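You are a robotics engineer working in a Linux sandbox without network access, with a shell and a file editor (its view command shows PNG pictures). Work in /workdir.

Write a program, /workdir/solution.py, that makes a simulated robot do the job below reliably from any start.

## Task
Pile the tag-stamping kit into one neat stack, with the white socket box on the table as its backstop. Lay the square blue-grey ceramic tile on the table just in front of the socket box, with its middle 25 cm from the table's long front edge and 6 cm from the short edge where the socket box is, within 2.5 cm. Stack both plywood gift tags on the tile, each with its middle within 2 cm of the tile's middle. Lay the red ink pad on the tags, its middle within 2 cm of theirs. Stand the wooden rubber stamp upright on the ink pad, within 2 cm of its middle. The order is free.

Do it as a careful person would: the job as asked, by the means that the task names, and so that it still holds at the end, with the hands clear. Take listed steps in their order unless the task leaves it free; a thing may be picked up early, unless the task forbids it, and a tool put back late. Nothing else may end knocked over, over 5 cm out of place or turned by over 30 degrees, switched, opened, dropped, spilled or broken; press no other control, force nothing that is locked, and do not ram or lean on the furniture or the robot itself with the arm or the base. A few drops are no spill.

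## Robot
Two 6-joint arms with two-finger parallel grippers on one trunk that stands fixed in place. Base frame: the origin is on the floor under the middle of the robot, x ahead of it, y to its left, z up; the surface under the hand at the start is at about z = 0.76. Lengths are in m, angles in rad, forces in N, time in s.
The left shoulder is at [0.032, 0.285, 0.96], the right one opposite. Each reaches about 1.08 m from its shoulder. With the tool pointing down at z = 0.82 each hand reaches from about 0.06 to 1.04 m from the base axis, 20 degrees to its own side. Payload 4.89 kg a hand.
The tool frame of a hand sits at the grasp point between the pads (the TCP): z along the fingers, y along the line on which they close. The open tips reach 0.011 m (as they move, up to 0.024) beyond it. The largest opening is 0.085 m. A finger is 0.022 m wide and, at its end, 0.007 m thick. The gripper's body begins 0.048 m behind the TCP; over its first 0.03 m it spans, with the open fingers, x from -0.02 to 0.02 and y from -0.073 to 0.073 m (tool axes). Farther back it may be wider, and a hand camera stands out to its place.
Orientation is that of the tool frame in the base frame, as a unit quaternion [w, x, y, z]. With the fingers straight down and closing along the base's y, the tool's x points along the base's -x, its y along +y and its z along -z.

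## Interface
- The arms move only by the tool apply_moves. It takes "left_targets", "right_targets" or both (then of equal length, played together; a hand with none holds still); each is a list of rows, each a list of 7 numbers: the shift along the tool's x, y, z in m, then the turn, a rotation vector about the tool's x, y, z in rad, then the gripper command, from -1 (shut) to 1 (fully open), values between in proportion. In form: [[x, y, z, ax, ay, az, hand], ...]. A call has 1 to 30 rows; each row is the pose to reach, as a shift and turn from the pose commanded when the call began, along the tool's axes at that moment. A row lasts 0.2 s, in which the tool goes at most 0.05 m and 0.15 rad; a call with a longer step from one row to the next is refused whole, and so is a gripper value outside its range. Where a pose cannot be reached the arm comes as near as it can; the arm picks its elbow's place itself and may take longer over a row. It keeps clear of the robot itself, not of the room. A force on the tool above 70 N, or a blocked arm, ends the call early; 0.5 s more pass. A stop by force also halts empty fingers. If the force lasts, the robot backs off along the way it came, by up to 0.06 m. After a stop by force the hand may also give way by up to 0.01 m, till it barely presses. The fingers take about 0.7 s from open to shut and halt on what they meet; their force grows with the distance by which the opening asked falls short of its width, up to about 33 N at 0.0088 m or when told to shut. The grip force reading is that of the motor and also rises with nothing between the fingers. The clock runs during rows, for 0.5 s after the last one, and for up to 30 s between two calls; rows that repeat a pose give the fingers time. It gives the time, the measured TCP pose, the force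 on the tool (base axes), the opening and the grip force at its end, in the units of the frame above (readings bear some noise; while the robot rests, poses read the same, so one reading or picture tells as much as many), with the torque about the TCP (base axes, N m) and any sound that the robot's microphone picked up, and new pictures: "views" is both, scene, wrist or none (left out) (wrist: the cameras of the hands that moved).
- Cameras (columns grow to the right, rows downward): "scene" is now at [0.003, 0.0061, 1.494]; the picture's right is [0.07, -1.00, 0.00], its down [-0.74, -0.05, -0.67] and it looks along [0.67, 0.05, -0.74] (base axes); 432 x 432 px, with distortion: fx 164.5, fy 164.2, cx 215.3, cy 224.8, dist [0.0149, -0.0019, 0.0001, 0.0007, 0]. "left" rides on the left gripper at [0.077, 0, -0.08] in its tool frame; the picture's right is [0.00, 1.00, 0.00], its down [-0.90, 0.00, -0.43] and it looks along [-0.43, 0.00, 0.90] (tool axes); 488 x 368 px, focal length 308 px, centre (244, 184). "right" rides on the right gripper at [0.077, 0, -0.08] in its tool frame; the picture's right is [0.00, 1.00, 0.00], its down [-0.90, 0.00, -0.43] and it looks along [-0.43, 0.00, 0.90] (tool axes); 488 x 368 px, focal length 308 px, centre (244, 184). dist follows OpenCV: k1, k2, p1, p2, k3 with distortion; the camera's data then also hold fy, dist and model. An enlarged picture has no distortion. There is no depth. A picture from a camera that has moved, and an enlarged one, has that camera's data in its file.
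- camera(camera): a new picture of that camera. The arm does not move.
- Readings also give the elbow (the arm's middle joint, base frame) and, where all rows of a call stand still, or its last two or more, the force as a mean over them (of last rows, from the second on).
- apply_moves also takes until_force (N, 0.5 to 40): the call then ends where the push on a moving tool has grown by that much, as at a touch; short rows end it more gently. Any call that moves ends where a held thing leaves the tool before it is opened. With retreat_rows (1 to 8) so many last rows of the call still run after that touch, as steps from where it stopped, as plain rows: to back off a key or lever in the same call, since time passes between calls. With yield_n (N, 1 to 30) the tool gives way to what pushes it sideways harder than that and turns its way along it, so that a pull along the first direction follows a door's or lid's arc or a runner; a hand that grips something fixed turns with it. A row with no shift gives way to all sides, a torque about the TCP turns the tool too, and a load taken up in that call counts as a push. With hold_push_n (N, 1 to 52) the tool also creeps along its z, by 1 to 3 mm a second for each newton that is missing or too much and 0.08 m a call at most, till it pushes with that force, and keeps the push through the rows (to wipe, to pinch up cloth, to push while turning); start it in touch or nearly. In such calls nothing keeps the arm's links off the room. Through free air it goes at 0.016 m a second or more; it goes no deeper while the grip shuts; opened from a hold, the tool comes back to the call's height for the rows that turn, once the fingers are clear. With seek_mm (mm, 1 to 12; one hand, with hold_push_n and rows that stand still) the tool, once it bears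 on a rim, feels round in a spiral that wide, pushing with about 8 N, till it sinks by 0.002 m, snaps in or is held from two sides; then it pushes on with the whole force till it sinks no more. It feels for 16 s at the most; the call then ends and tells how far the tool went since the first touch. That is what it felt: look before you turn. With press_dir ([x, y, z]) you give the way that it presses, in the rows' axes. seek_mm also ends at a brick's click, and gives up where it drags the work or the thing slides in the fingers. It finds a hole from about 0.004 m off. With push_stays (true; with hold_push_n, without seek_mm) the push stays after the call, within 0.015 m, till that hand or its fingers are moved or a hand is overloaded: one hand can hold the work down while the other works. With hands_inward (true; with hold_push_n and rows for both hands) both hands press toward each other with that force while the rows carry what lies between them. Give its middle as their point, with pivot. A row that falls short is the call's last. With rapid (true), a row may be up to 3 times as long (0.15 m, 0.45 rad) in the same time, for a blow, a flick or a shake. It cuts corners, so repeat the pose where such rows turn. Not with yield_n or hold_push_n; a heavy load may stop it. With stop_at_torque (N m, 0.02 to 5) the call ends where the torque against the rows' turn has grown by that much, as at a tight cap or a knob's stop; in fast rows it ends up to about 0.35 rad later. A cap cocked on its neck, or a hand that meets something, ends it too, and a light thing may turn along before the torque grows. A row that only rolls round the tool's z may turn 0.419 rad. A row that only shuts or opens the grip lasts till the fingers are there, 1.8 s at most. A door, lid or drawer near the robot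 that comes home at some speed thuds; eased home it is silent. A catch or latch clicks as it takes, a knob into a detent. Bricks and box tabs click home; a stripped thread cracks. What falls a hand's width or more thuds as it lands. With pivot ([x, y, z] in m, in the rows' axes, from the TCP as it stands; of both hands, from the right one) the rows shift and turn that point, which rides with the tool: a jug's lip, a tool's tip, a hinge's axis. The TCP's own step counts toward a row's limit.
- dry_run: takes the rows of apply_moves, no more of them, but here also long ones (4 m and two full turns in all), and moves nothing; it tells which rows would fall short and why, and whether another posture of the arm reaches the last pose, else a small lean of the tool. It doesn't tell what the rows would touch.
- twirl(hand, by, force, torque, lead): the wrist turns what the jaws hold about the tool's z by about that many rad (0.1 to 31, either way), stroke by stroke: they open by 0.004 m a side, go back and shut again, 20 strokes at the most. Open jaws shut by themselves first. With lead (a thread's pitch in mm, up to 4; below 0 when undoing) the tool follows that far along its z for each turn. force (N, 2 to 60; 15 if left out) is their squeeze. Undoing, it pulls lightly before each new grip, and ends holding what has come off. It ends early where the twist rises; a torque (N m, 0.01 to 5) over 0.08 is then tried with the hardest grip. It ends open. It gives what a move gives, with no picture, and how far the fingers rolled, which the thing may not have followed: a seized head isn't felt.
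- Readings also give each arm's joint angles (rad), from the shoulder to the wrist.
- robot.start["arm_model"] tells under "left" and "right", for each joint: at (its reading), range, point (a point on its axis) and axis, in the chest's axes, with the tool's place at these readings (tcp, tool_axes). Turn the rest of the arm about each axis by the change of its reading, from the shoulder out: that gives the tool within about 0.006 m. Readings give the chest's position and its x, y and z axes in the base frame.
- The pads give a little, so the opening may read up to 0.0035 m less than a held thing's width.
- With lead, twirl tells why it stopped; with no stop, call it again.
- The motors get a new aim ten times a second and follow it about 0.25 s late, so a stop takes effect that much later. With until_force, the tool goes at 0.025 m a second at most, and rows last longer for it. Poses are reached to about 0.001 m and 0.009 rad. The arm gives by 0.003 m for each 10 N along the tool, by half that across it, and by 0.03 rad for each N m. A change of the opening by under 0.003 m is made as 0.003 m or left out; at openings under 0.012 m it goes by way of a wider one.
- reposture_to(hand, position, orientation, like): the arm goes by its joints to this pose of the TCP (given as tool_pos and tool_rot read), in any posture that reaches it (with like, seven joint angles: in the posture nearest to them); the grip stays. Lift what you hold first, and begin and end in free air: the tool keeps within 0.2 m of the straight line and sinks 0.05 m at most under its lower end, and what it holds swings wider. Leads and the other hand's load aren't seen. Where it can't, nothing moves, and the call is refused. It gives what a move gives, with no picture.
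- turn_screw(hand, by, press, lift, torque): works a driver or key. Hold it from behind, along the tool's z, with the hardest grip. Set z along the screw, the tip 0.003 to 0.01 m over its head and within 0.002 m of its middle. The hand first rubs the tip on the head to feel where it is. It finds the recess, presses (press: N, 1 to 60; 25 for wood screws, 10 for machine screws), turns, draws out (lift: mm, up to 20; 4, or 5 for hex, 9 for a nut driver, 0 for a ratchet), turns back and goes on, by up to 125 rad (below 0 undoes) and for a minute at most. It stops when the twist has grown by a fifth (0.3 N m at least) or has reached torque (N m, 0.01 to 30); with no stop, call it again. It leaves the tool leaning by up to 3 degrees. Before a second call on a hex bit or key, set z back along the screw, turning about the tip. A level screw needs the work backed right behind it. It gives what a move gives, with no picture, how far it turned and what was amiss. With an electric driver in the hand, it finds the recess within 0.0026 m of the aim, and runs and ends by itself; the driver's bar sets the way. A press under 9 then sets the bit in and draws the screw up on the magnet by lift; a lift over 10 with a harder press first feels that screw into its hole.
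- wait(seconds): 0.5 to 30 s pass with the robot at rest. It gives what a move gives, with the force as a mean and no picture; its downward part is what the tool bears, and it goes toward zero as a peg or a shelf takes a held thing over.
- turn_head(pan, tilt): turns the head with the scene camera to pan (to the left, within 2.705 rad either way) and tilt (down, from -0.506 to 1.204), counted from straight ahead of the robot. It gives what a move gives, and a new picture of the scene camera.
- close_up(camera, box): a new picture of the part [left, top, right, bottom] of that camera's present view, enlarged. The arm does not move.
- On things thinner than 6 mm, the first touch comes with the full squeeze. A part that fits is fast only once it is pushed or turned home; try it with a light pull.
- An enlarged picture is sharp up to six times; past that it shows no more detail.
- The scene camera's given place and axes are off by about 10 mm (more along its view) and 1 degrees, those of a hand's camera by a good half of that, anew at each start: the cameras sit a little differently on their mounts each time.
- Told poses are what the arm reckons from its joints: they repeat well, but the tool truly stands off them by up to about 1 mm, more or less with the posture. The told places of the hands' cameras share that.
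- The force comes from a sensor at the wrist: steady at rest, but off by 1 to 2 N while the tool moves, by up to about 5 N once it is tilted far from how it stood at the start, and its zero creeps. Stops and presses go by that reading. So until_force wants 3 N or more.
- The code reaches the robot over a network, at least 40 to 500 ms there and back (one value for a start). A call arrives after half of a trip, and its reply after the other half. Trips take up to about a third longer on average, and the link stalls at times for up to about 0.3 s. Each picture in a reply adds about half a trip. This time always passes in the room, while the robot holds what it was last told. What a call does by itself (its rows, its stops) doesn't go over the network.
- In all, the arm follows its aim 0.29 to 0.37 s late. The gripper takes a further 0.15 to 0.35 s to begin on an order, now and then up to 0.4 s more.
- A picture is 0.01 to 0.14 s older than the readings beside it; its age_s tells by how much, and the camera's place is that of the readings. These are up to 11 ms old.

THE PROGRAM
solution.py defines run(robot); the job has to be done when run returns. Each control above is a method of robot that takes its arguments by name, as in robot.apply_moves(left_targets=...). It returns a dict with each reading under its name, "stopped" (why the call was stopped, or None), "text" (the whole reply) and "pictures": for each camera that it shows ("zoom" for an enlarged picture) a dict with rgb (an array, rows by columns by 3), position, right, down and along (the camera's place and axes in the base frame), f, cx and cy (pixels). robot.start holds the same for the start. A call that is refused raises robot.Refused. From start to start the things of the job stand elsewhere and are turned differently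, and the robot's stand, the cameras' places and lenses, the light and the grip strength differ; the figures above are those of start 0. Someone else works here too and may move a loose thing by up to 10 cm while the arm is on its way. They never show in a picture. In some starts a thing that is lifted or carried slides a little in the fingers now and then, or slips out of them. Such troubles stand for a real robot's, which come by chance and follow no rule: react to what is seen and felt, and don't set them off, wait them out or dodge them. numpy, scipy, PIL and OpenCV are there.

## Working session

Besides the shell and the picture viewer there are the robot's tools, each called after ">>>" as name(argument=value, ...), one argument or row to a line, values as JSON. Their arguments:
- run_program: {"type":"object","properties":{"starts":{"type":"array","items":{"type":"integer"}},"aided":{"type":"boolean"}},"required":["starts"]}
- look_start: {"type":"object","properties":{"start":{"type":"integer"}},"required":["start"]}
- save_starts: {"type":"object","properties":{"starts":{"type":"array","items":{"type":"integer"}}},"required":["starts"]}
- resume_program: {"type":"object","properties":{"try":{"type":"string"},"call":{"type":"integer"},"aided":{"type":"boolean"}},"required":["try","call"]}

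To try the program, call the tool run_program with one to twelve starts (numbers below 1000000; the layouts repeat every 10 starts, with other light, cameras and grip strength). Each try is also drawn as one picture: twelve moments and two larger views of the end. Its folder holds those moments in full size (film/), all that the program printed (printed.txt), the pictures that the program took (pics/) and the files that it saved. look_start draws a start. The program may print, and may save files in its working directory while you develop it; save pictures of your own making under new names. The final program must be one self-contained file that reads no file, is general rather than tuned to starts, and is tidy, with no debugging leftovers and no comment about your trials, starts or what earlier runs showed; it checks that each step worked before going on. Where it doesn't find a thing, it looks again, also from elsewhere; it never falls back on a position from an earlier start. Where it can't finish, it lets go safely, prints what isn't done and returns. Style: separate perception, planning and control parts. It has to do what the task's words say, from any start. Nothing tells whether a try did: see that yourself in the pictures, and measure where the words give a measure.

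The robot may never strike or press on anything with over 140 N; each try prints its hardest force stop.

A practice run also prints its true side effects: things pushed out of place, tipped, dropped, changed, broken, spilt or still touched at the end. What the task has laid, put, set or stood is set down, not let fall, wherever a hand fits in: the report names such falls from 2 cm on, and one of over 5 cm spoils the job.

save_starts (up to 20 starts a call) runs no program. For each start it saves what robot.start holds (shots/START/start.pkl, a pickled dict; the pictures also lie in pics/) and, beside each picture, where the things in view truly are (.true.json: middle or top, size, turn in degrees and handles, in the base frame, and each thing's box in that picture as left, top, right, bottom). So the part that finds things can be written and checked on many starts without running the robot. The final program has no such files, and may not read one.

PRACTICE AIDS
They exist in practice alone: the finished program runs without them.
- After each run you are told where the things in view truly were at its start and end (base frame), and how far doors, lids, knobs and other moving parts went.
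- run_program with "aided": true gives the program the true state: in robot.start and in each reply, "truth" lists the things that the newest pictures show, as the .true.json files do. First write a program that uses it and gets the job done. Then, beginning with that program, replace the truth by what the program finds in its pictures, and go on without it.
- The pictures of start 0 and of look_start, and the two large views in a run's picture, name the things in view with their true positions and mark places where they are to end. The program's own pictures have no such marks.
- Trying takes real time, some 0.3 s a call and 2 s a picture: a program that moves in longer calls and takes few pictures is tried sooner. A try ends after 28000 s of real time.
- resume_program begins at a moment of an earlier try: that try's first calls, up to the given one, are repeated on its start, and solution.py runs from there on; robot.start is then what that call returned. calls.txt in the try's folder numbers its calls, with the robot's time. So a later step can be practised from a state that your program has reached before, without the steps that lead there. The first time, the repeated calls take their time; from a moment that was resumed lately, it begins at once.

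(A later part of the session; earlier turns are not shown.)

```bash
mkdir -p /workdir/dev; cd /workdir; cat > dev/reach0.py <<'E'
import pickle,json,numpy as np
from scipy.spatial.transform import Rotation as R
st=pickle.load(open('shots/0/start.pkl','rb'))
def geom(side):
    m=st['arm_model'][side]; P=np.array(m['point']);A=np.array(m['axis'])
    n=A[1]
    print(side,'upper',np.linalg.norm(np.cross(P[3]-P[1],n)),'fore',np.linalg.norm(np.cross(P[4]-P[3],n)),'offs',[(P[i]-P[0])@n for i in (1,3,4,5,6)],'link',(P[6]-P[5])@A[5],'tool',np.linalg.norm(np.cross(np.array(m['tcp'])-P[5],A[5])))
geom('left');geom('right')
def stretch(side,p,z):
    s=1 if side=='left' else -1
    W=p-0.242*z-np.array([0.06,0.42*s,0.96])
    d=np.hypot(*W[:2]); a=np.arctan2(W[1],W[0])+s*np.arcsin(0.134/d)
    r=np.array([np.cos(a),np.sin(a),0]); n=np.array([-r[1],r[0],0])
    l=np.cross(z,n); l/=np.linalg.norm(l)
    if l@r<0:l=-l
    J=W-0.1*l
    return np.hypot(J@r,J[2]), J[2]+0.96
for s in range(10):
    th={}
    for c in ('scene','left','right'):
        for t in json.load(open(f'shots/{s}/pics/000_{c}.true.json'))['things']:
            th[(t['name'],tuple(t.get('centre',t.get('top'))))]=t
    for t in th.values():
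        if t['name'] not in('drip tile','plywood gift tag','ink pad','rubber stamp'):continue
        p=np.array(t['centre']);p[2]=0.78
        out=[]
        for side in('left','right'):
            best=None
            for tilt in range(0,70,2):
                a=np.radians(tilt); z=np.array([np.sin(a)*.707,np.sin(a)*.707,-np.cos(a)])
                q=p.copy(); q-=z*0.015; q[2]=0.765+0.018*np.cos(a)
                if stretch(side,q,z)[0]<0.810: best=tilt;break
            out.append(best)
        print(s,t['name'],p[:2],out)
E
python3 dev/reach0.py
```

```text
left upper 0.42505073293947065 fore 0.3919881194972848 offs [np.float64(-0.13800962), np.float64(-0.007008859999999962), np.float64(-0.007037880000000014), np.float64(-0.13404571999999998), np.float64(-0.13391962)] link 0.10003883999999996 tool 0.24208229318629979
right upper 0.4249523195601714 fore 0.391996618858658 offs [np.float64(0.1380118), np.float64(0.00698549999999996), np.float64(0.007061999999999992), np.float64(0.134009), np.float64(0.13382109999999997)] link -0.10000062999999995 tool 0.24206108294663767
0 drip tile [0.718 0.046] [0, 0]
0 plywood gift tag [ 0.634 -0.125] [0, 0]
0 plywood gift tag [ 0.557 -0.071] [0, 0]
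0 ink pad [0.994 0.119] [None, None]
0 rubber stamp [ 0.739 -0.051] [0, 0]
1 drip tile [0.815 0.09 ] [0, 0]
1 plywood gift tag [ 0.836 -0.025] [0, 0]
1 plywood gift tag [ 0.729 -0.043] [0, 0]
1 ink pad [1.064 0.189] [None, None]
1 rubber stamp [0.929 0.066] [14, 20]
2 drip tile [0.894 0.187] [0, 30]
2 plywood gift tag [0.908 0.067] [2, 16]
2 plywood gift tag [0.62  0.002] [0, 0]
2 ink pad [0.975 0.299] [4, None]
2 rubber stamp [0.807 0.165] [0, 8]
3 drip tile [0.846 0.099] [0, 6]
3 plywood gift tag [ 0.725 -0.128] [0, 0]
3 plywood gift tag [ 0.661 -0.009] [0, 0]
3 ink pad [ 0.808 -0.052] [0, 0]
3 rubber stamp [0.911 0.069] [2, 16]
4 drip tile [0.937 0.159] [0, 38]
4 plywood gift tag [ 0.941 -0.057] [None, 10]
4 plywood gift tag [ 0.77 -0.05] [0, 0]
4 ink pad [1.027 0.031] [None, 50]
4 rubber stamp [0.863 0.193] [0, 24]
5 drip tile [0.743 0.021] [0, 0]
5 plywood gift tag [ 0.689 -0.115] [0, 0]
5 plywood gift tag [ 0.602 -0.075] [0, 0]
5 ink pad [0.823 0.106] [0, 4]
5 rubber stamp [ 0.907 -0.111] [None, 0]
6 drip tile [0.822 0.013] [0, 0]
6 plywood gift tag [ 0.733 -0.104] [0, 0]
6 plywood gift tag [ 0.688 -0.074] [0, 0]
6 ink pad [1.022 0.126] [None, None]
6 rubber stamp [0.779 0.098] [0, 0]
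7 drip tile [0.841 0.064] [0, 2]
7 plywood gift tag [ 0.868 -0.039] [12, 0]
7 plywood gift tag [0.679 0.009] [0, 0]
7 ink pad [1.017 0.287] [20, None]
7 rubber stamp [ 0.783 -0.065] [0, 0]
8 drip tile [0.824 0.081] [0, 0]
8 plywood gift tag [ 0.89  -0.018] [20, 2]
8 plywood gift tag [ 0.707 -0.001] [0, 0]
8 ink pad [0.912 0.181] [0, 34]
8 rubber stamp [ 0.769 -0.097] [0, 0]
9 drip tile [0.779 0.055] [0, 0]
9 plywood gift tag [ 0.723 -0.134] [0, 0]
9 plywood gift tag [ 0.67 -0.1 ] [0, 0]
9 ink pad [1.091 0.26 ] [None, None]
9 rubber stamp [ 0.752 -0.033] [0, 0]
```

```bash
cd /workdir; cat >> dev/reach0.py <<'E'
print()
import itertools
for name,c in (('0',(0.994,0.119)),('1',(1.064,0.189)),('4',(1.027,0.031)),('6',(1.022,0.126)),('7',(1.017,.287)),('9',(1.091,0.26))):
  for side in ('left','right'):
    res=[]
    for off,dyaw,roll,tilt in itertools.product((0,-.01,-.02,-.03),(0,10,20),(0,4,8),range(0,56,5)):
        sg=-1
        a=np.radians(45+sg*dyaw)
        L=np.array([np.cos(a),np.sin(a),0]); V=np.array([L[1],-L[0],0])
        t=np.radians(tilt); r=np.radians(roll)
        z=L*np.sin(t)+np.array([0,0,-np.cos(t)])
        z=z*np.cos(r)+V*np.sin(r)
        tip=np.array([c[0]+off*.707,c[1]+off*.707,0.762+0.011*np.sin(t)+0.035*np.sin(r)])
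        q=tip-z*0.019
        s_,zj=stretch(side,q,z)
        if s_<0.812: res.append((abs(off)*500+dyaw*1.0+roll*3+tilt*0.7,off,dyaw,roll,tilt,round(zj,3)))
    res.sort(); print(name,side,res[:3])
E
python3 dev/reach0.py | tail -12
```

```text
0 left [(31.0, 0, 10, 0, 30, np.float64(0.959)), (31.499999999999996, 0, 0, 0, 45, np.float64(0.915)), (32.5, -0.01, 10, 0, 25, np.float64(0.975))]
0 right [(36.5, -0.01, 0, 0, 45, np.float64(0.888)), (38.0, -0.02, 0, 0, 40, np.float64(0.909)), (38.5, 0, 0, 0, 55, np.float64(0.842))]
1 left [(51.5, 0, 20, 0, 45, np.float64(0.892)), (53.0, -0.01, 20, 0, 40, np.float64(0.913)), (54.5, -0.02, 20, 0, 35, np.float64(0.933))]
1 right []
4 left [(80.5, -0.01, 20, 8, 45, np.float64(0.893)), (82.0, -0.02, 20, 8, 40, np.float64(0.914)), (84.0, -0.01, 20, 8, 50, np.float64(0.872))]
4 right [(33.0, -0.01, 0, 0, 40, np.float64(0.911)), (35.0, 0, 0, 0, 50, np.float64(0.868)), (36.5, -0.01, 0, 0, 45, np.float64(0.89))]
6 left [(41.5, 0, 10, 0, 45, np.float64(0.903)), (43.0, -0.01, 10, 0, 40, np.float64(0.923)), (44.5, 0, 20, 0, 35, np.float64(0.935))]
6 right [(53.5, -0.03, 0, 0, 55, np.float64(0.843)), (60.0, -0.03, 10, 0, 50, np.float64(0.863)), (62.0, -0.03, 0, 4, 50, np.float64(0.866))]
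7 left [(14.0, 0, 0, 0, 20, np.float64(0.988)), (17.5, 0, 0, 0, 25, np.float64(0.974)), (19.0, -0.01, 0, 0, 20, np.float64(0.988))]
7 right []
9 left [(55.0, 0, 20, 0, 50, np.float64(0.867)), (56.5, -0.01, 20, 0, 45, np.float64(0.89)), (58.0, -0.02, 20, 0, 40, np.float64(0.911))]
9 right []
```

```bash
cd /workdir; cat > dev/exp_base.py <<'E'
import numpy as np, pickle
from scipy.spatial.transform import Rotation as Rot

R0 = np.diag([-1.0, 1.0, -1.0])
def orient(h, t=0.0, r=0.0):
    return Rot.from_euler('ZY', [h, -t]).as_matrix() @ R0 @ Rot.from_euler('x', r).as_matrix()

class H:
    def __init__(s, robot, side):
        s.robot, s.side, s.grip = robot, side, 1.0
        s.ang = np.zeros(3)
        s.upd(robot.start)
    def upd(s, r):
        s.r = r
        s.pos = np.array(r[s.side + '_tool_pos']); q = r[s.side + '_tool_rot']
        s.R = Rot.from_quat([q[1], q[2], q[3], q[0]]).as_matrix()
        s.w = r[s.side + '_width']; s.f = np.array(r[s.side + '_force'])
    def go(s, p=None, ang=None, w=None, step=0.04, hold=0, views='none', **kw):
        p = s.pos.copy() if p is None else np.array(p, float)
        ang = s.ang.copy() if ang is None else np.array(list(ang) + [0] * (3 - len(ang)), float)
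        if w is not None: s.grip = float(np.clip(w / 0.0425 - 1, -1, 1))
        n = max(1, int(np.ceil(max(np.linalg.norm(p - s.pos) / step, np.linalg.norm(ang - s.ang) / 0.12))))
        pts = [(s.pos + (p - s.pos) * k / n, s.ang + (ang - s.ang) * k / n) for k in range(1, n + 1)] + [(p, ang)] * hold
        while pts:
            ch, pts = pts[:30], pts[30:]
            rows = [list(s.R.T @ (q - s.pos)) + list(Rot.from_matrix(s.R.T @ orient(*a)).as_rotvec()) + [s.grip] for q, a in ch]
            r = s.robot.apply_moves(**{s.side + '_targets': [[float(v) for v in x] for x in rows]}, views=views if not pts else 'none', **kw)
            s.upd(r)
            if r['stopped']: break
        s.ang = ang
        return r
    def rep(s, tag=''):
        r = s.r
        print(tag, 't', r['clock'], 'pos', s.pos, 'w', s.w, 'f', s.f, 'gf', r[s.side + '_grasp_force'], 'q', r[s.side + '_joint angles'], r['stopped'])
E
cat > dev/e1.py <<'E'
def run(robot):
    print([k for k in dir(robot) if not k.startswith('_')])
    print(robot.start['truth'])
    R = H(robot, 'right'); L = H(robot, 'left')
    L.go([0.45, 0.5, 1.1]); L.rep()
    r = R.go([0.70, -0.12, 1.10], [0.0], views='both'); R.rep()
    print(r['text'])
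    r = robot.close_up(camera='right', box=[122, 92, 366, 276]); print({k: v for k, v in r['pictures']['zoom'].items() if k != 'rgb'}, r['pictures']['zoom']['rgb'].shape, r.keys())
    r = robot.close_up(camera='right', box=[0, 0, 488, 368]); print({k: v for k, v in r['pictures']['zoom'].items() if k != 'rgb'}, r['pictures']['zoom']['rgb'].shape)
    r = robot.close_up(camera='scene', box=[156, 140, 306, 290]); print({k: v for k, v in r['pictures']['zoom'].items() if k != 'rgb'}, r['pictures']['zoom']['rgb'].shape)
    # free place
    p = np.array([0.82, 0.02])
    R.go([*p, 0.85], [-np.pi / 4], views='wrist'); R.rep()
    for w in (0.085, 0.075, 0.06, 0.05, 0.035, 0.025, 0.0):
        R.go([*p, 0.795], w=w, hold=4); R.rep('w %.3f' % w)
        r = R.go([*p, 0.766], step=0.001, until_force=4); R.rep('   touch')
        R.upd(robot.wait(seconds=0.5)); R.rep('   rest')
        R.go([*p, 0.795])
    print(r['text'])
    R.go([*p, 0.80], w=0.085, hold=4)
    for h in (0, np.pi / 2):
        R.go([0.62, -0.05, 1.15], [h])
        robot.turn_head(pan=-0.08, tilt=0.42)
        robot.close_up(camera='scene', box=[166, 175, 266, 275])
    R.go([0.62, -0.05, 1.15], w=0.05, hold=4)
    R.go([0.62, -0.05, 1.15], [0])
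    robot.close_up(camera='scene', box=[166, 175, 266, 275])
E
cat dev/exp_base.py dev/e1.py > solution.py
```

```text
(no output)
```

>>> run_program(
  starts=[0],
  aided=true,
)

```text
start 0: the program ran to its end; ended at 102 s after 44 calls; force stops 0; side effects: none; picture: runs/003_start0/film.png
truly, at the start (base frame, m): drip tile middle [0.718, 0.046, 0.763], turned -135.0 degrees; craft table top top [1.248, 0.166, 0.76], turned -135.0 degrees; plywood gift tag middle [0.634, -0.125, 0.761], turned -135.0 degrees; plywood gift tag middle [0.557, -0.071, 0.761], turned -135.0 degrees; ink pad middle [0.994, 0.119, 0.767], turned -135.0 degrees; rubber stamp middle [0.739, -0.051, 0.792], turned -135.0 degrees; glue gun plug middle [0.757, -0.261, 0.803], turned -135.0 degrees; glue gun cord middle [0.908, -0.313, 0.768]
truly, at the end (base frame, m): drip tile middle [0.718, 0.046, 0.763], turned -135.0 degrees; craft table top top [1.248, 0.166, 0.76], turned -135.0 degrees; plywood gift tag middle [0.634, -0.125, 0.761], turned -135.0 degrees; plywood gift tag middle [0.557, -0.071, 0.761], turned -135.0 degrees; ink pad middle [0.994, 0.119, 0.767], turned -135.0 degrees; rubber stamp middle [0.739, -0.051, 0.792], turned -135.0 degrees; glue gun plug middle [0.757, -0.261, 0.803], turned -135.0 degrees
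569, 1.157] None
   touch t 59.9 pos [0.8201 0.0203 0.783 ] w 0.0353 f [-0.2  0.1  1. ] gf 0.5 q [0.372, 1.162, 0.0, 0.674, 1.836, 1.569, 1.157] stopped in row 17 (right hand): the force on the tool changed by as much as was asked; the commanded pose now lies on the row's line, as far along as the tool got
   rest t 61.4 pos [0.8201 0.0203 0.783 ] w 0.0353 f [-0.3 -0.2  0.2] gf 0.3 q [0.372, 1.162, 0.0, 0.675, 1.836, 1.569, 1.157] None
w 0.025 t 64.9 pos [0.8198 0.02   0.794 ] w 0.0252 f [-0.5  0.  -0.4] gf 0.0 q [0.372, 1.145, 0.0, 0.684, 1.836, 1.571, 1.159] None
   touch t 69.0 pos [0.8199 0.0204 0.784 ] w 0.0252 f [-0.4  0.   0.5] gf 0.1 q [0.374, 1.166, 0.0, 0.667, 1.829, 1.576, 1.159] stopped in row 15 (right hand): the force on the tool changed by as much as was asked; the commanded pose now lies on the row's line, as far along as the tool got
   rest t 70.5 pos [0.8199 0.0205 0.784 ] w 0.0252 f [-0.3  0.2  0.5] gf 0.1 q [0.374, 1.166, 0.0, 0.667, 1.829, 1.578, 1.161] None
w 0.000 t 74.0 pos [0.8198 0.0208 0.7949] w 0.0 f [-0.3  0.2 -0.1] gf 25.1 q [0.372, 1.152, 0.0, 0.667, 1.817, 1.569, 1.157] None
   touch t 77.7 pos [0.8198 0.0206 0.784 ] w 0.0 f [-0.6  0.   1. ] gf 24.1 q [0.372, 1.162, 0.0, 0.674, 1.834, 1.569, 1.159] stopped in row 13 (right hand): the force on the tool changed by as much as was asked; the commanded pose now lies on the row's line, as far along as the tool got
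   rest t 79.1 pos [0.8198 0.0206 0.7841] w 0.0 f [-0.7  0.   0.4] gf 24.6 q [0.372, 1.162, 0.0, 0.674, 1.834, 1.569, 1.157] None
clock: 77.7
left_tool_pos: [0.4498, 0.4997, 1.1005]
left_tool_rot: [0.001, 0.0, 1.0, 0.0]
left_force: [-0.1, 0.0, -0.2]
left_moment: [0.0, -0.02, -0.02]
left_width: 0.0853
left_grasp_force: 0.0
left_joint angles: [-0.546, -0.278, 0.0, 1.916, 1.639, 1.571, -0.546]
left_elbow: [-0.036, 0.354, 1.3691]
right_tool_pos: [0.8198, 0.0206, 0.784]
right_tool_rot: [-0.001, 0.383, 0.924, 0.0]
right_force: [-0.6, 0.0, 1.0]
right_moment: [0.02, -0.09, 0.01]
right_width: 0.0
right_grasp_force: 24.1
right_joint angles: [0.372, 1.162, 0.0, 0.674, 1.834, 1.569, 1.159]
right_elbow: [0.4208, -0.2721, 1.129]
right joints allow a turn about the tool's z of: [1.745, -4.189]
chest position: [0.0, 0.0001, 0.9598]
chest axes: [[1.0, 0.0, 0.0], [0.0, 1.0, 0.0], [0.0, 0.0, 1.0]]
head pan, tilt: [0.068, 0.833]
stopped in row 13 (right hand): the force on the tool changed by as much as was asked; the commanded pose now lies on the row's line, as far along as the tool got
```

```bash
cd /workdir; ls runs/003_start0 runs/003_start0/pics; cut -c1-420 runs/003_start0/printed.txt | grep -v '^left_\|^right_\|^chest' | cut -c1-330 | head -42 | sed 's/stopped in row.*/STOP/'; head -20 runs/003_start0/calls.txt | cut -c1-200
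```

```text
runs/003_start0:
calls.txt
film
film.png
pics
printed.txt
solution.py

runs/003_start0/pics:
000_left.json
000_left.png
000_right.json
000_right.png
000_scene.json
000_scene.png
002_right.json
002_right.png
002_scene.json
002_scene.png
003_zoom.json
003_zoom.png
004_zoom.json
004_zoom.png
005_zoom.json
005_zoom.png
006_right.json
006_right.png
048_scene.json
048_scene.png
049_zoom.json
049_zoom.png
051_scene.json
051_scene.png
052_zoom.json
052_zoom.png
056_zoom.json
056_zoom.png
['Refused', 'start']
[{'name': 'drip tile', 'centre': [0.718, 0.046, 0.763], 'size': [0.075, 0.075, 0.006], 'yaw': -135.0, 'tilt': 0, 'foot_top_z': [0.76, 0.766]}, {'name': 'craft table top', 'top': [1.248, 0.166, 0.76], 'size': [1.36, 0.73], 'yaw': -135.0}, {'name': 'plywood gift tag', 'centre': [0.634, -0.125, 0.761], 'size': [0.09, 0.05, 0.003], 
 t 3.0 pos [0.4495 0.4999 1.1004] w 0.0853 f [ 0.3 -0.4 -0.1] gf 0.0 q [-0.548, -0.279, 0.0, 1.918, 1.639, 1.566, -0.55] None
 t 4.9 pos [ 0.7    -0.12    1.1001] w 0.0853 f [-0.3  0.   0.1] gf 0.0 q [0.25, 0.497, 0.0, 1.051, 1.545, 1.574, 0.25] None
clock: 4.9
right joints allow a turn about the tool's z of: [2.793, -3.316]
head pan, tilt: [0.068, 0.833]
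{'position': array([ 0.6226, -0.119 ,  1.1811]), 'right': array([-7.0e-04,  1.0e+00, -2.5e-03]), 'down': array([0.9031, 0.0017, 0.4294]), 'along': array([ 0.4294, -0.0019, -0.9031]), 'f': 616.7, 'cx': 244.0, 'cy': 184.0, 'age_s': 0.046} (368, 488, 3) dict_keys(['stopped', 'text', '2.00 times; it has an f, cx and cy of its own', 
{'position': array([ 0.6226, -0.119 ,  1.1811]), 'right': array([-8.0e-04,  1.0e+00, -2.6e-03]), 'down': array([0.9031, 0.0018, 0.4295]), 'along': array([ 0.4295, -0.002 , -0.9031]), 'f': 308.4, 'cx': 244.0, 'cy': 184.0, 'age_s': 0.043} (368, 488, 3)
{'position': array([0.003 , 0.0061, 1.494 ]), 'right': array([ 0.0681, -0.9977,  0.    ]), 'down': array([-0.7382, -0.0504, -0.6727]), 'along': array([ 0.6712,  0.0458, -0.7399]), 'f': 474.5, 'cx': 171.2, 'cy': 244.0, 'age_s': 0.027} (432, 432, 3)
 t 10.2 pos [0.8201 0.021  0.8512] w 0.0853 f [-0.1  0.2  0.3] gf 0.1 q [0.37, 1.107, 0.0, 0.613, 1.723, 1.566, 1.161] None
w 0.085 t 12.7 pos [0.8205 0.0201 0.7952] w 0.0853 f [-0.3  0.2  0.2] gf 0.1 q [0.372, 1.148, 0.0, 0.674, 1.826, 1.571, 1.152] None
   touch t 19.6 pos [0.8203 0.02   0.7709] w 0.0853 f [-0.6  0.2  1.2] gf 0.1 q [0.372, 1.176, 0.0, 0.677, 1.852, 1.569, 1.161] STOP
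   rest t 21.1 pos [0.8203 0.02   0.7709] w 0.0853 f [-0.5  0.2  0.9] gf 0.2 q [0.372, 1.178, 0.0, 0.677, 1.85, 1.569, 1.159] None
w 0.075 t 24.8 pos [0.8204 0.0202 0.7952] w 0.0752 f [-0.3  0.2 -0.3] gf 0.0 q [0.372, 1.154, 0.0, 0.663, 1.813, 1.569, 1.154] None
   touch t 30.9 pos [0.8206 0.0201 0.7745] w 0.0752 f [-0.1  0.4  1.2] gf 0.1 q [0.372, 1.175, 0.0, 0.674, 1.847, 1.571, 1.154] STOP
   rest t 32.4 pos [0.8205 0.0201 0.7745] w 0.0752 f [-0.1  0.4  0.6] gf 0.4 q [0.372, 1.175, 0.0, 0.674, 1.847, 1.571, 1.154] None
w 0.060 t 35.8 pos [0.8198 0.0199 0.7949] w 0.0605 f [-0.2 -0.1 -0.1] gf 0.0 q [0.372, 1.145, 0.0, 0.681, 1.833, 1.573, 1.154] None
   touch t 41.0 pos [0.8201 0.0199 0.7789] w 0.0605 f [-0.3  0.4  1.2] gf 0.7 q [0.372, 1.168, 0.0, 0.675, 1.841, 1.571, 1.162] STOP
   rest t 42.6 pos [0.8201 0.0199 0.7789] w 0.0605 f [-0.2  0.2  0.7] gf 0.4 q [0.372, 1.168, 0.0, 0.675, 1.841, 1.571, 1.162] None
w 0.050 t 46.1 pos [0.8192 0.0197 0.7952] w 0.0504 f [-0.7  0.  -0.2] gf 0.0 q [0.374, 1.148, 0.0, 0.674, 1.824, 1.58, 1.162] None
   touch t 50.5 pos [0.8196 0.0201 0.7809] w 0.0504 f [-0.2 -0.3  0.7] gf 0.1 q [0.372, 1.166, 0.0, 0.675, 1.836, 1.567, 1.159] STOP
   rest t 51.9 pos [0.8196 0.0201 0.7809] w 0.0504 f [-0.1 -0.1  0.4] gf 0.0 q [0.372, 1.166, 0.0, 0.675, 1.836, 1.567, 1.159] None
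w 0.035 t 55.5 pos [0.8202 0.0202 0.7951] w 0.0353 f [-0.6 -0.2  0.3] gf 0.1 q [0.372, 1.152, 0.0, 0.665, 1.815, 1.569, 1.157] None
   touch t 59.9 pos [0.8201 0.0203 0.783 ] w 0.0353 f [-0.2  0.1  1. ] gf 0.5 q [0.372, 1.162, 0.0, 0.674, 1.836, 1.569, 1.157] STOP
   rest t 61.4 pos [0.8201 0.0203 0.783 ] w 0.0353 f [-0.3 -0.2  0.2] gf 0.3 q [0.372, 1.162, 0.0, 0.675, 1.836, 1.569, 1.157] None
w 0.025 t 64.9 pos [0.8198 0.02   0.794 ] w 0.0252 f [-0.5  0.  -0.4] gf 0.0 q [0.372, 1.145, 0.0, 0.684, 1.836, 1.571, 1.159] None
   touch t 69.0 pos [0.8199 0.0204 0.784 ] w 0.0252 f [-0.4  0.   0.5] gf 0.1 q [0.374, 1.166, 0.0, 0.667, 1.829, 1.576, 1.159] STOP
   rest t 70.5 pos [0.8199 0.0205 0.784 ] w 0.0252 f [-0.3  0.2  0.5] gf 0.1 q [0.374, 1.166, 0.0, 0.667, 1.829, 1.578, 1.161] None
w 0.000 t 74.0 pos [0.8198 0.0208 0.7949] w 0.0 f [-0.3  0.2 -0.1] gf 25.1 q [0.372, 1.152, 0.0, 0.667, 1.817, 1.569, 1.157] None
   touch t 77.7 pos [0.8198 0.0206 0.784 ] w 0.0 f [-0.6  0.   1. ] gf 24.1 q [0.372, 1.162, 0.0, 0.674, 1.834, 1.569, 1.159] STOP
   rest t 79.1 pos [0.8198 0.0206 0.7841] w 0.0 f [-0.7  0.   0.4] gf 24.6 q [0.372, 1.162, 0.0, 0.674, 1.834, 1.569, 1.157] None
clock: 77.7
right joints allow a turn about the tool's z of: [1.745, -4.189]
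head pan, tilt: [0.068, 0.833]
STOP
1 3.0 s apply_moves
2 4.9 s apply_moves
3 5.8 s close_up
4 6.5 s close_up
5 7.2 s close_up
6 10.2 s apply_moves
7 12.7 s apply_moves
8 19.6 s apply_moves
9 21.1 s wait
10 22.5 s apply_moves
11 24.8 s apply_moves
12 30.9 s apply_moves
13 32.4 s wait
14 33.7 s apply_moves
15 35.8 s apply_moves
16 41.0 s apply_moves
17 42.6 s wait
18 44.0 s apply_moves
19 46.1 s apply_moves
20 50.5 s apply_moves
```

```bash
cd /workdir; cat > dev/mont.py <<'E'
import cv2,numpy as np,sys
def montage(files,out,cols=3,h=None):
    ims=[cv2.imread(f) if isinstance(f,str) else f for f in files]
    H=max(i.shape[0] for i in ims);W=max(i.shape[1] for i in ims)
    ims=[cv2.copyMakeBorder(i,0,H-i.shape[0],0,W-i.shape[1],cv2.BORDER_CONSTANT) for i in ims]
    while len(ims)%cols: ims.append(np.zeros_like(ims[0]))
    m=np.vstack([np.hstack(ims[i:i+cols]) for i in range(0,len(ims),cols)])
    if h: m=cv2.resize(m,None,fx=h,fy=h,interpolation=cv2.INTER_AREA if h<1 else cv2.INTER_CUBIC)
    cv2.imwrite(out,m)
if __name__=='__main__':
    montage(sys.argv[3:],sys.argv[1],int(sys.argv[2]))
E
P=runs/003_start0/pics; python3 dev/mont.py viz/a.png 3 $P/002_right.png $P/003_zoom.png $P/006_right.png $P/049_zoom.png $P/052_zoom.png $P/056_zoom.png
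```

```text
(no output)
```

View /workdir/viz/a.png

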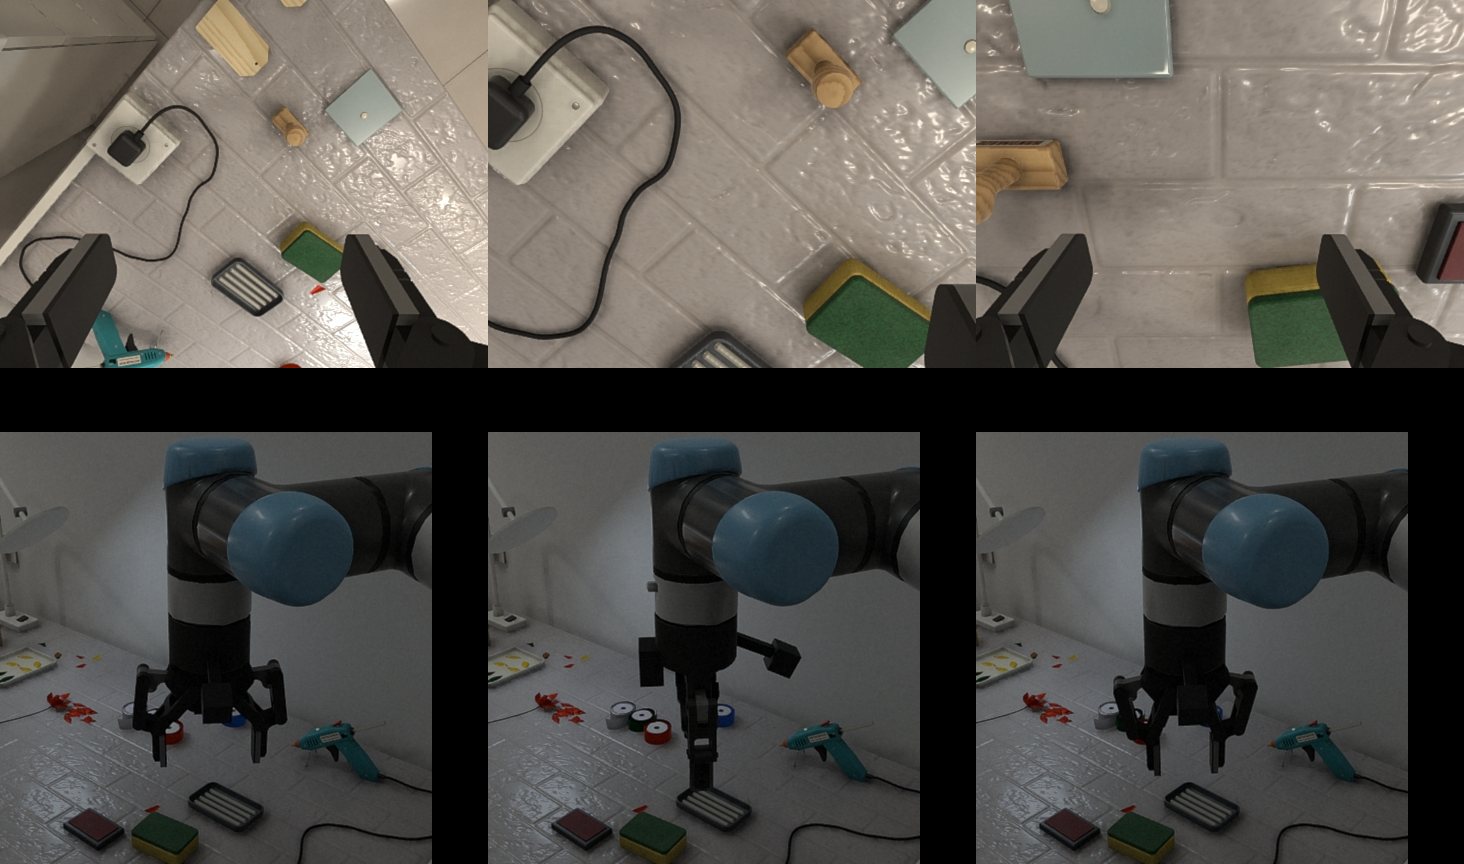

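```bash
cd /workdir; cat > dev/g.py <<'E'
import cv2,numpy as np,json
from exp_base import orient
out=[]
for f,h in (('049',0),('052',np.pi/2),('056',0)):
    im=cv2.imread(f'runs/003_start0/pics/{f}_zoom.png'); c=json.load(open(f'runs/003_start0/pics/{f}_zoom.json'))
    im=(255*(im/255.)**0.5).astype(np.uint8)
    R=orient(h);p=np.array([0.62,-0.05,1.15])
    # plane x=0.62, 2.5 px/mm
    s=2.5
    yy,zz=np.meshgrid((np.arange(550)-275)/s/1000,(np.arange(550)-450)/s/1000)
    P=np.stack([np.zeros_like(yy)+0.62,-0.05-yy,1.15-zz],-1)-c['position']
    u=P@c['right']/(P@c['along'])*c['f']+c['cx'];v=P@c['down']/(P@c['along'])*c['f']+c['cy']
    o=cv2.remap(im,u.astype('f4'),v.astype('f4'),cv2.INTER_CUBIC)
    for k in range(-10,11,2):
        cv2.line(o,(275+25*k,0),(275+25*k,550),(0,255,255) if k==0 else (0,120,0),1)
    for k in range(-18,4,2):
        cv2.line(o,(0,450+25*k),(550,450+25*k),(0,255,255) if k==0 else (0,120,0),1)
    out.append(o)
cv2.imwrite('viz/a.png',np.hstack(out))
E
PYTHONPATH=dev python3 dev/g.py
```

```text
Traceback (most recent call last):
  File "/workdir/dev/g.py", line 1, in <module>
    import cv2,numpy as np,json
ModuleNotFoundError: No module named 'cv2'
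```

View /workdir/viz/a.png

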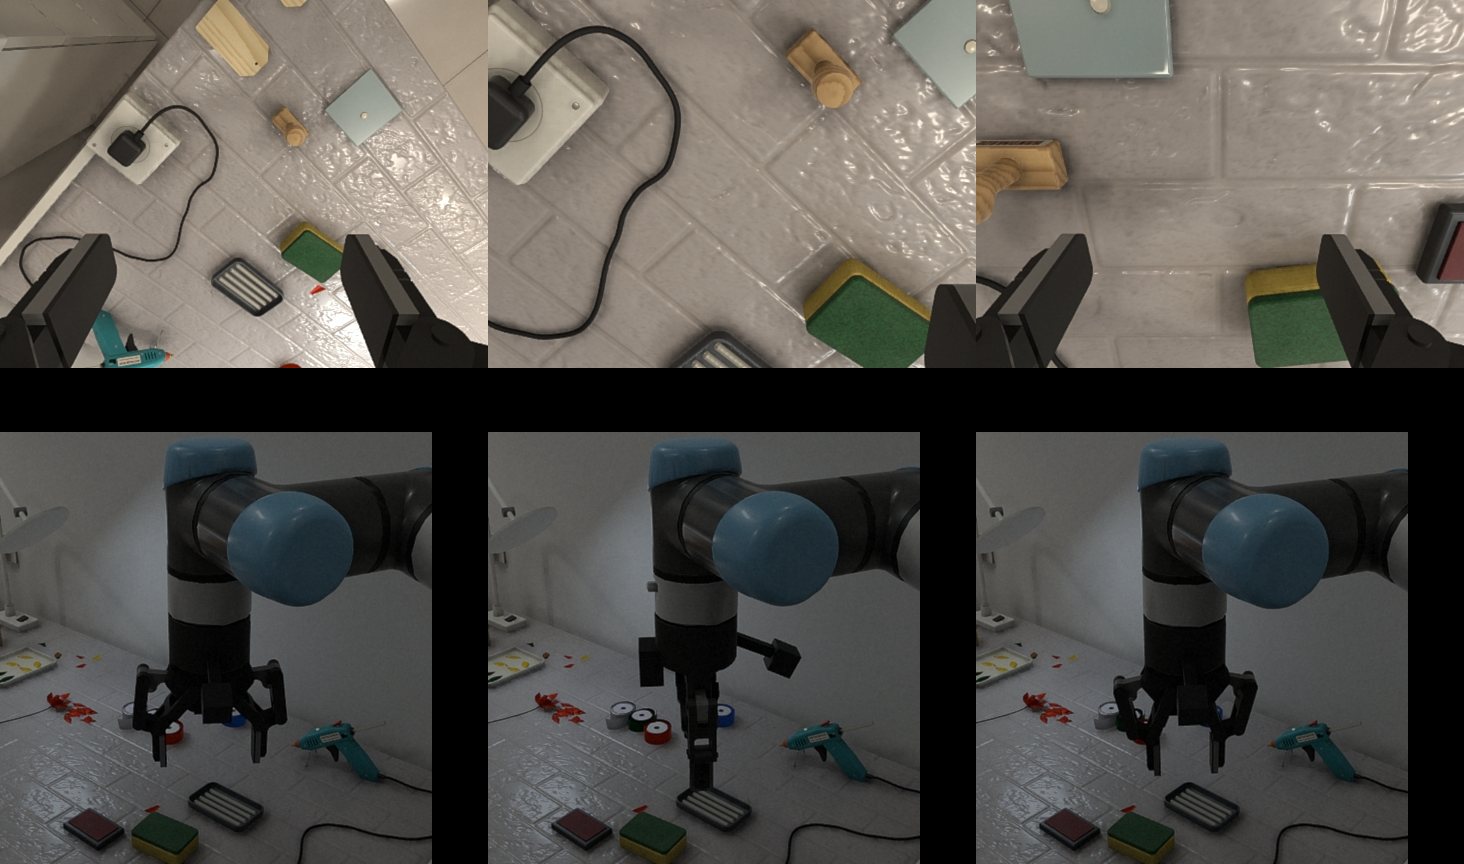

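```bash
cd /workdir; python3 dev/g.py && echo ok
```

```text
ok
```

View /workdir/viz/a.png

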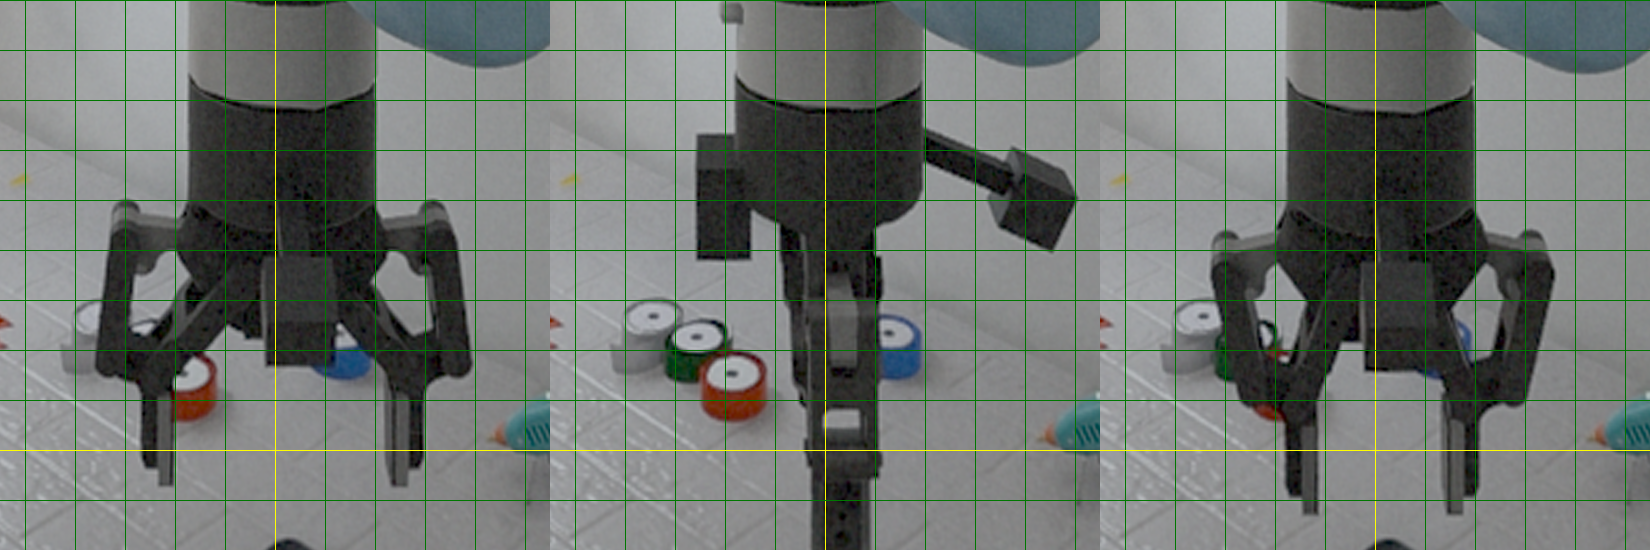

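```bash
cd /workdir; cat > dev/e2.py <<'E'
LOG = []
def ext(w): return float(np.interp(w, [0, .025, .035, .05, .06, .075, .0853], [.024, .024, .023, .0209, .0189, .0145, .0109]))
def stretch(side, p, z):
    s = 1 if side == 'left' else -1
    W = p - 0.242 * z - np.array([0.06, 0.42 * s, 0.96])
    d = np.hypot(*W[:2]); a = np.arctan2(W[1], W[0]) + s * np.arcsin(0.134 / d)
    r = np.array([np.cos(a), np.sin(a), 0]); n = np.array([-r[1], r[0], 0])
    l = np.cross(z, n); l /= np.linalg.norm(l)
    if l @ r < 0: l = -l
    J = W - 0.1 * l
    return np.hypot(J @ r, J[2])
def keep(tag, r):
    LOG.append(dict(tag=tag, r={k: v for k, v in r.items() if k != 'text'}))
    pickle.dump(LOG, open('log.pkl', 'wb'))
    return r
def run(robot):
    R = H(robot, 'right'); L = H(robot, 'left')
    keep('start', robot.start)
    T = robot.start['truth']
    tb = [t for t in T if 'table' in t['name']][0]
    A = np.array([1, 1, 0]) / 2 ** .5; B = np.array([1, -1, 0]) / 2 ** .5
    C = np.array(tb['top']) - A * 0.70 - B * 0.385
    def tp(a, b, z=0): return C + a * A + b * B + [0, 0, z]
    def view(hand, tag, aim, h, t, dist):
        Rm = orient(np.radians(h), np.radians(t))
        d = Rm @ np.array([-np.sin(.36), 0, np.cos(.36)])
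        p = aim - d * dist - Rm @ np.array([0.077, 0, -0.08])
        print(tag, p.round(3), stretch(hand.side, p, Rm[:, 2]).round(3))
        hand.go(p, np.radians([h, t])); keep(tag, robot.camera(camera=hand.side))
    L.go([0.45, 0.5, 1.1]); R.go([0.45, -0.5, 1.12])
    keep('scene', robot.turn_head(pan=0.0, tilt=0.72))
    keep('scenezoom', robot.close_up(camera='scene', box=[140, 140, 290, 290]))
    view(R, 'R1', tp(.15, .15), 0, 20, 0.55)
    view(R, 'R2', tp(.15, .2), 45, 10, 0.42)
    view(R, 'R3', tp(.12, .18), -45, 15, 0.42)
    view(R, 'R4', tp(.12, .17), -120, -10, 0.33)
    R.go([0.6, -0.3, 1.1], [-.8]); R.go([0.45, -0.5, 1.12], [0])
    view(L, 'L1', tp(.42, .17), -45, 15, 0.48)
    view(L, 'L2', tp(.40, .18), 15, 15, 0.45)
    L.go([0.45, 0.5, 1.1], [0])
    things = {}
    for e in LOG:
        for t in e['r']['truth']:
            things[(t['name'], tuple(t.get('centre', [0])))] = t
    goal = tp(0.06, 0.243); level = 0
    for name, w, pre, hgt, up in (('drip tile', .075, .085, .006, .001), ('plywood gift tag', .05, .062, .003, 0.0), ('ink pad', .06, .076, .015, .002), ('rubber stamp', .026, .045, .065, .003)):
        for t in [t for t in things.values() if t['name'] == name]:
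            p = np.array(t['centre']); p[2] = 0.76
            tilt = next((a for a in np.radians([0, 5, 10, 15]) if stretch('right', p + [0, 0, .07], orient(np.pi / 4, a)[:, 2]) < .811), None)
            if tilt is None: print('skip', name); continue
            def tcp(q, h, w): return q - orient(h, tilt)[:, 2] * ext(w) + [0, 0, 0.011 * np.sin(tilt)]
            h = np.pi / 4
            R.go(tcp(p, h, pre) + [-.02, -.02, .12], [h, tilt], w=pre)
            r = keep('hover', R.go(tcp(p, h, pre) + [0, 0, .05 if hgt < .05 else .08], views='wrist'))
            now = min((x for x in r['truth'] if x['name'] == name), key=lambda x: np.linalg.norm(np.array(x['centre']) - p), default=None)
            if now is None or np.linalg.norm((np.array(now['centre']) - p)[:2]) > .003:
                print('MOVED', t, now); continue
            R.go(tcp(p, h, pre) + [0, 0, .005], step=.02)
            R.go(tcp(p, h, pre) - [0, 0, .004], step=.001, until_force=3.5); R.rep('touch ' + name)
            dz = R.pos[2] - tcp(p, h, pre)[2]; print('   dz', dz)
            if dz > .002: R.go(R.pos + [0, 0, .1]); continue
            R.go(tcp(p, h, w) + [0, 0, dz + up]); R.rep('raised')
            R.go(w=w - .012, hold=4); R.rep('closed')
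            z0 = R.pos[2]
            r = keep('lifted', R.go(R.pos + [0, 0, level + .02], step=.01, views='wrist')); R.rep('lifted')
            if r['stopped']: R.go(R.pos + [0, 0, .1], w=.085); continue
            q = tcp(goal, -h, w); q[2] = R.pos[2]
            r = keep('carried', R.go(q, [-h, tilt], step=.02, views='wrist')); R.rep('carried')
            print('   ', [x for x in r['truth'] if x['name'] == name])
            if r['stopped']: R.go(R.pos + [0, 0, .1], w=.085); continue
            q[2] = z0 + level
            R.go(q + [0, 0, .005], step=.01)
            R.go(q - [0, 0, .004], step=.001, until_force=3.5); R.rep('set'); print('   dz', R.pos[2] - q[2])
            R.go(w=min(.085, w + .012), hold=3)
            keep('placed', R.go(R.pos + [0, 0, .08], step=.02, views='wrist'))
            level += hgt
            R.go(R.pos + [0, 0, .04])
    R.go([0.6, -0.4, 1.1], [0])
    keep('end', robot.close_up(camera='scene', box=[200, 180, 290, 270]))
E
cat dev/exp_base.py dev/e2.py > solution.py
```

```text
(no output)
```

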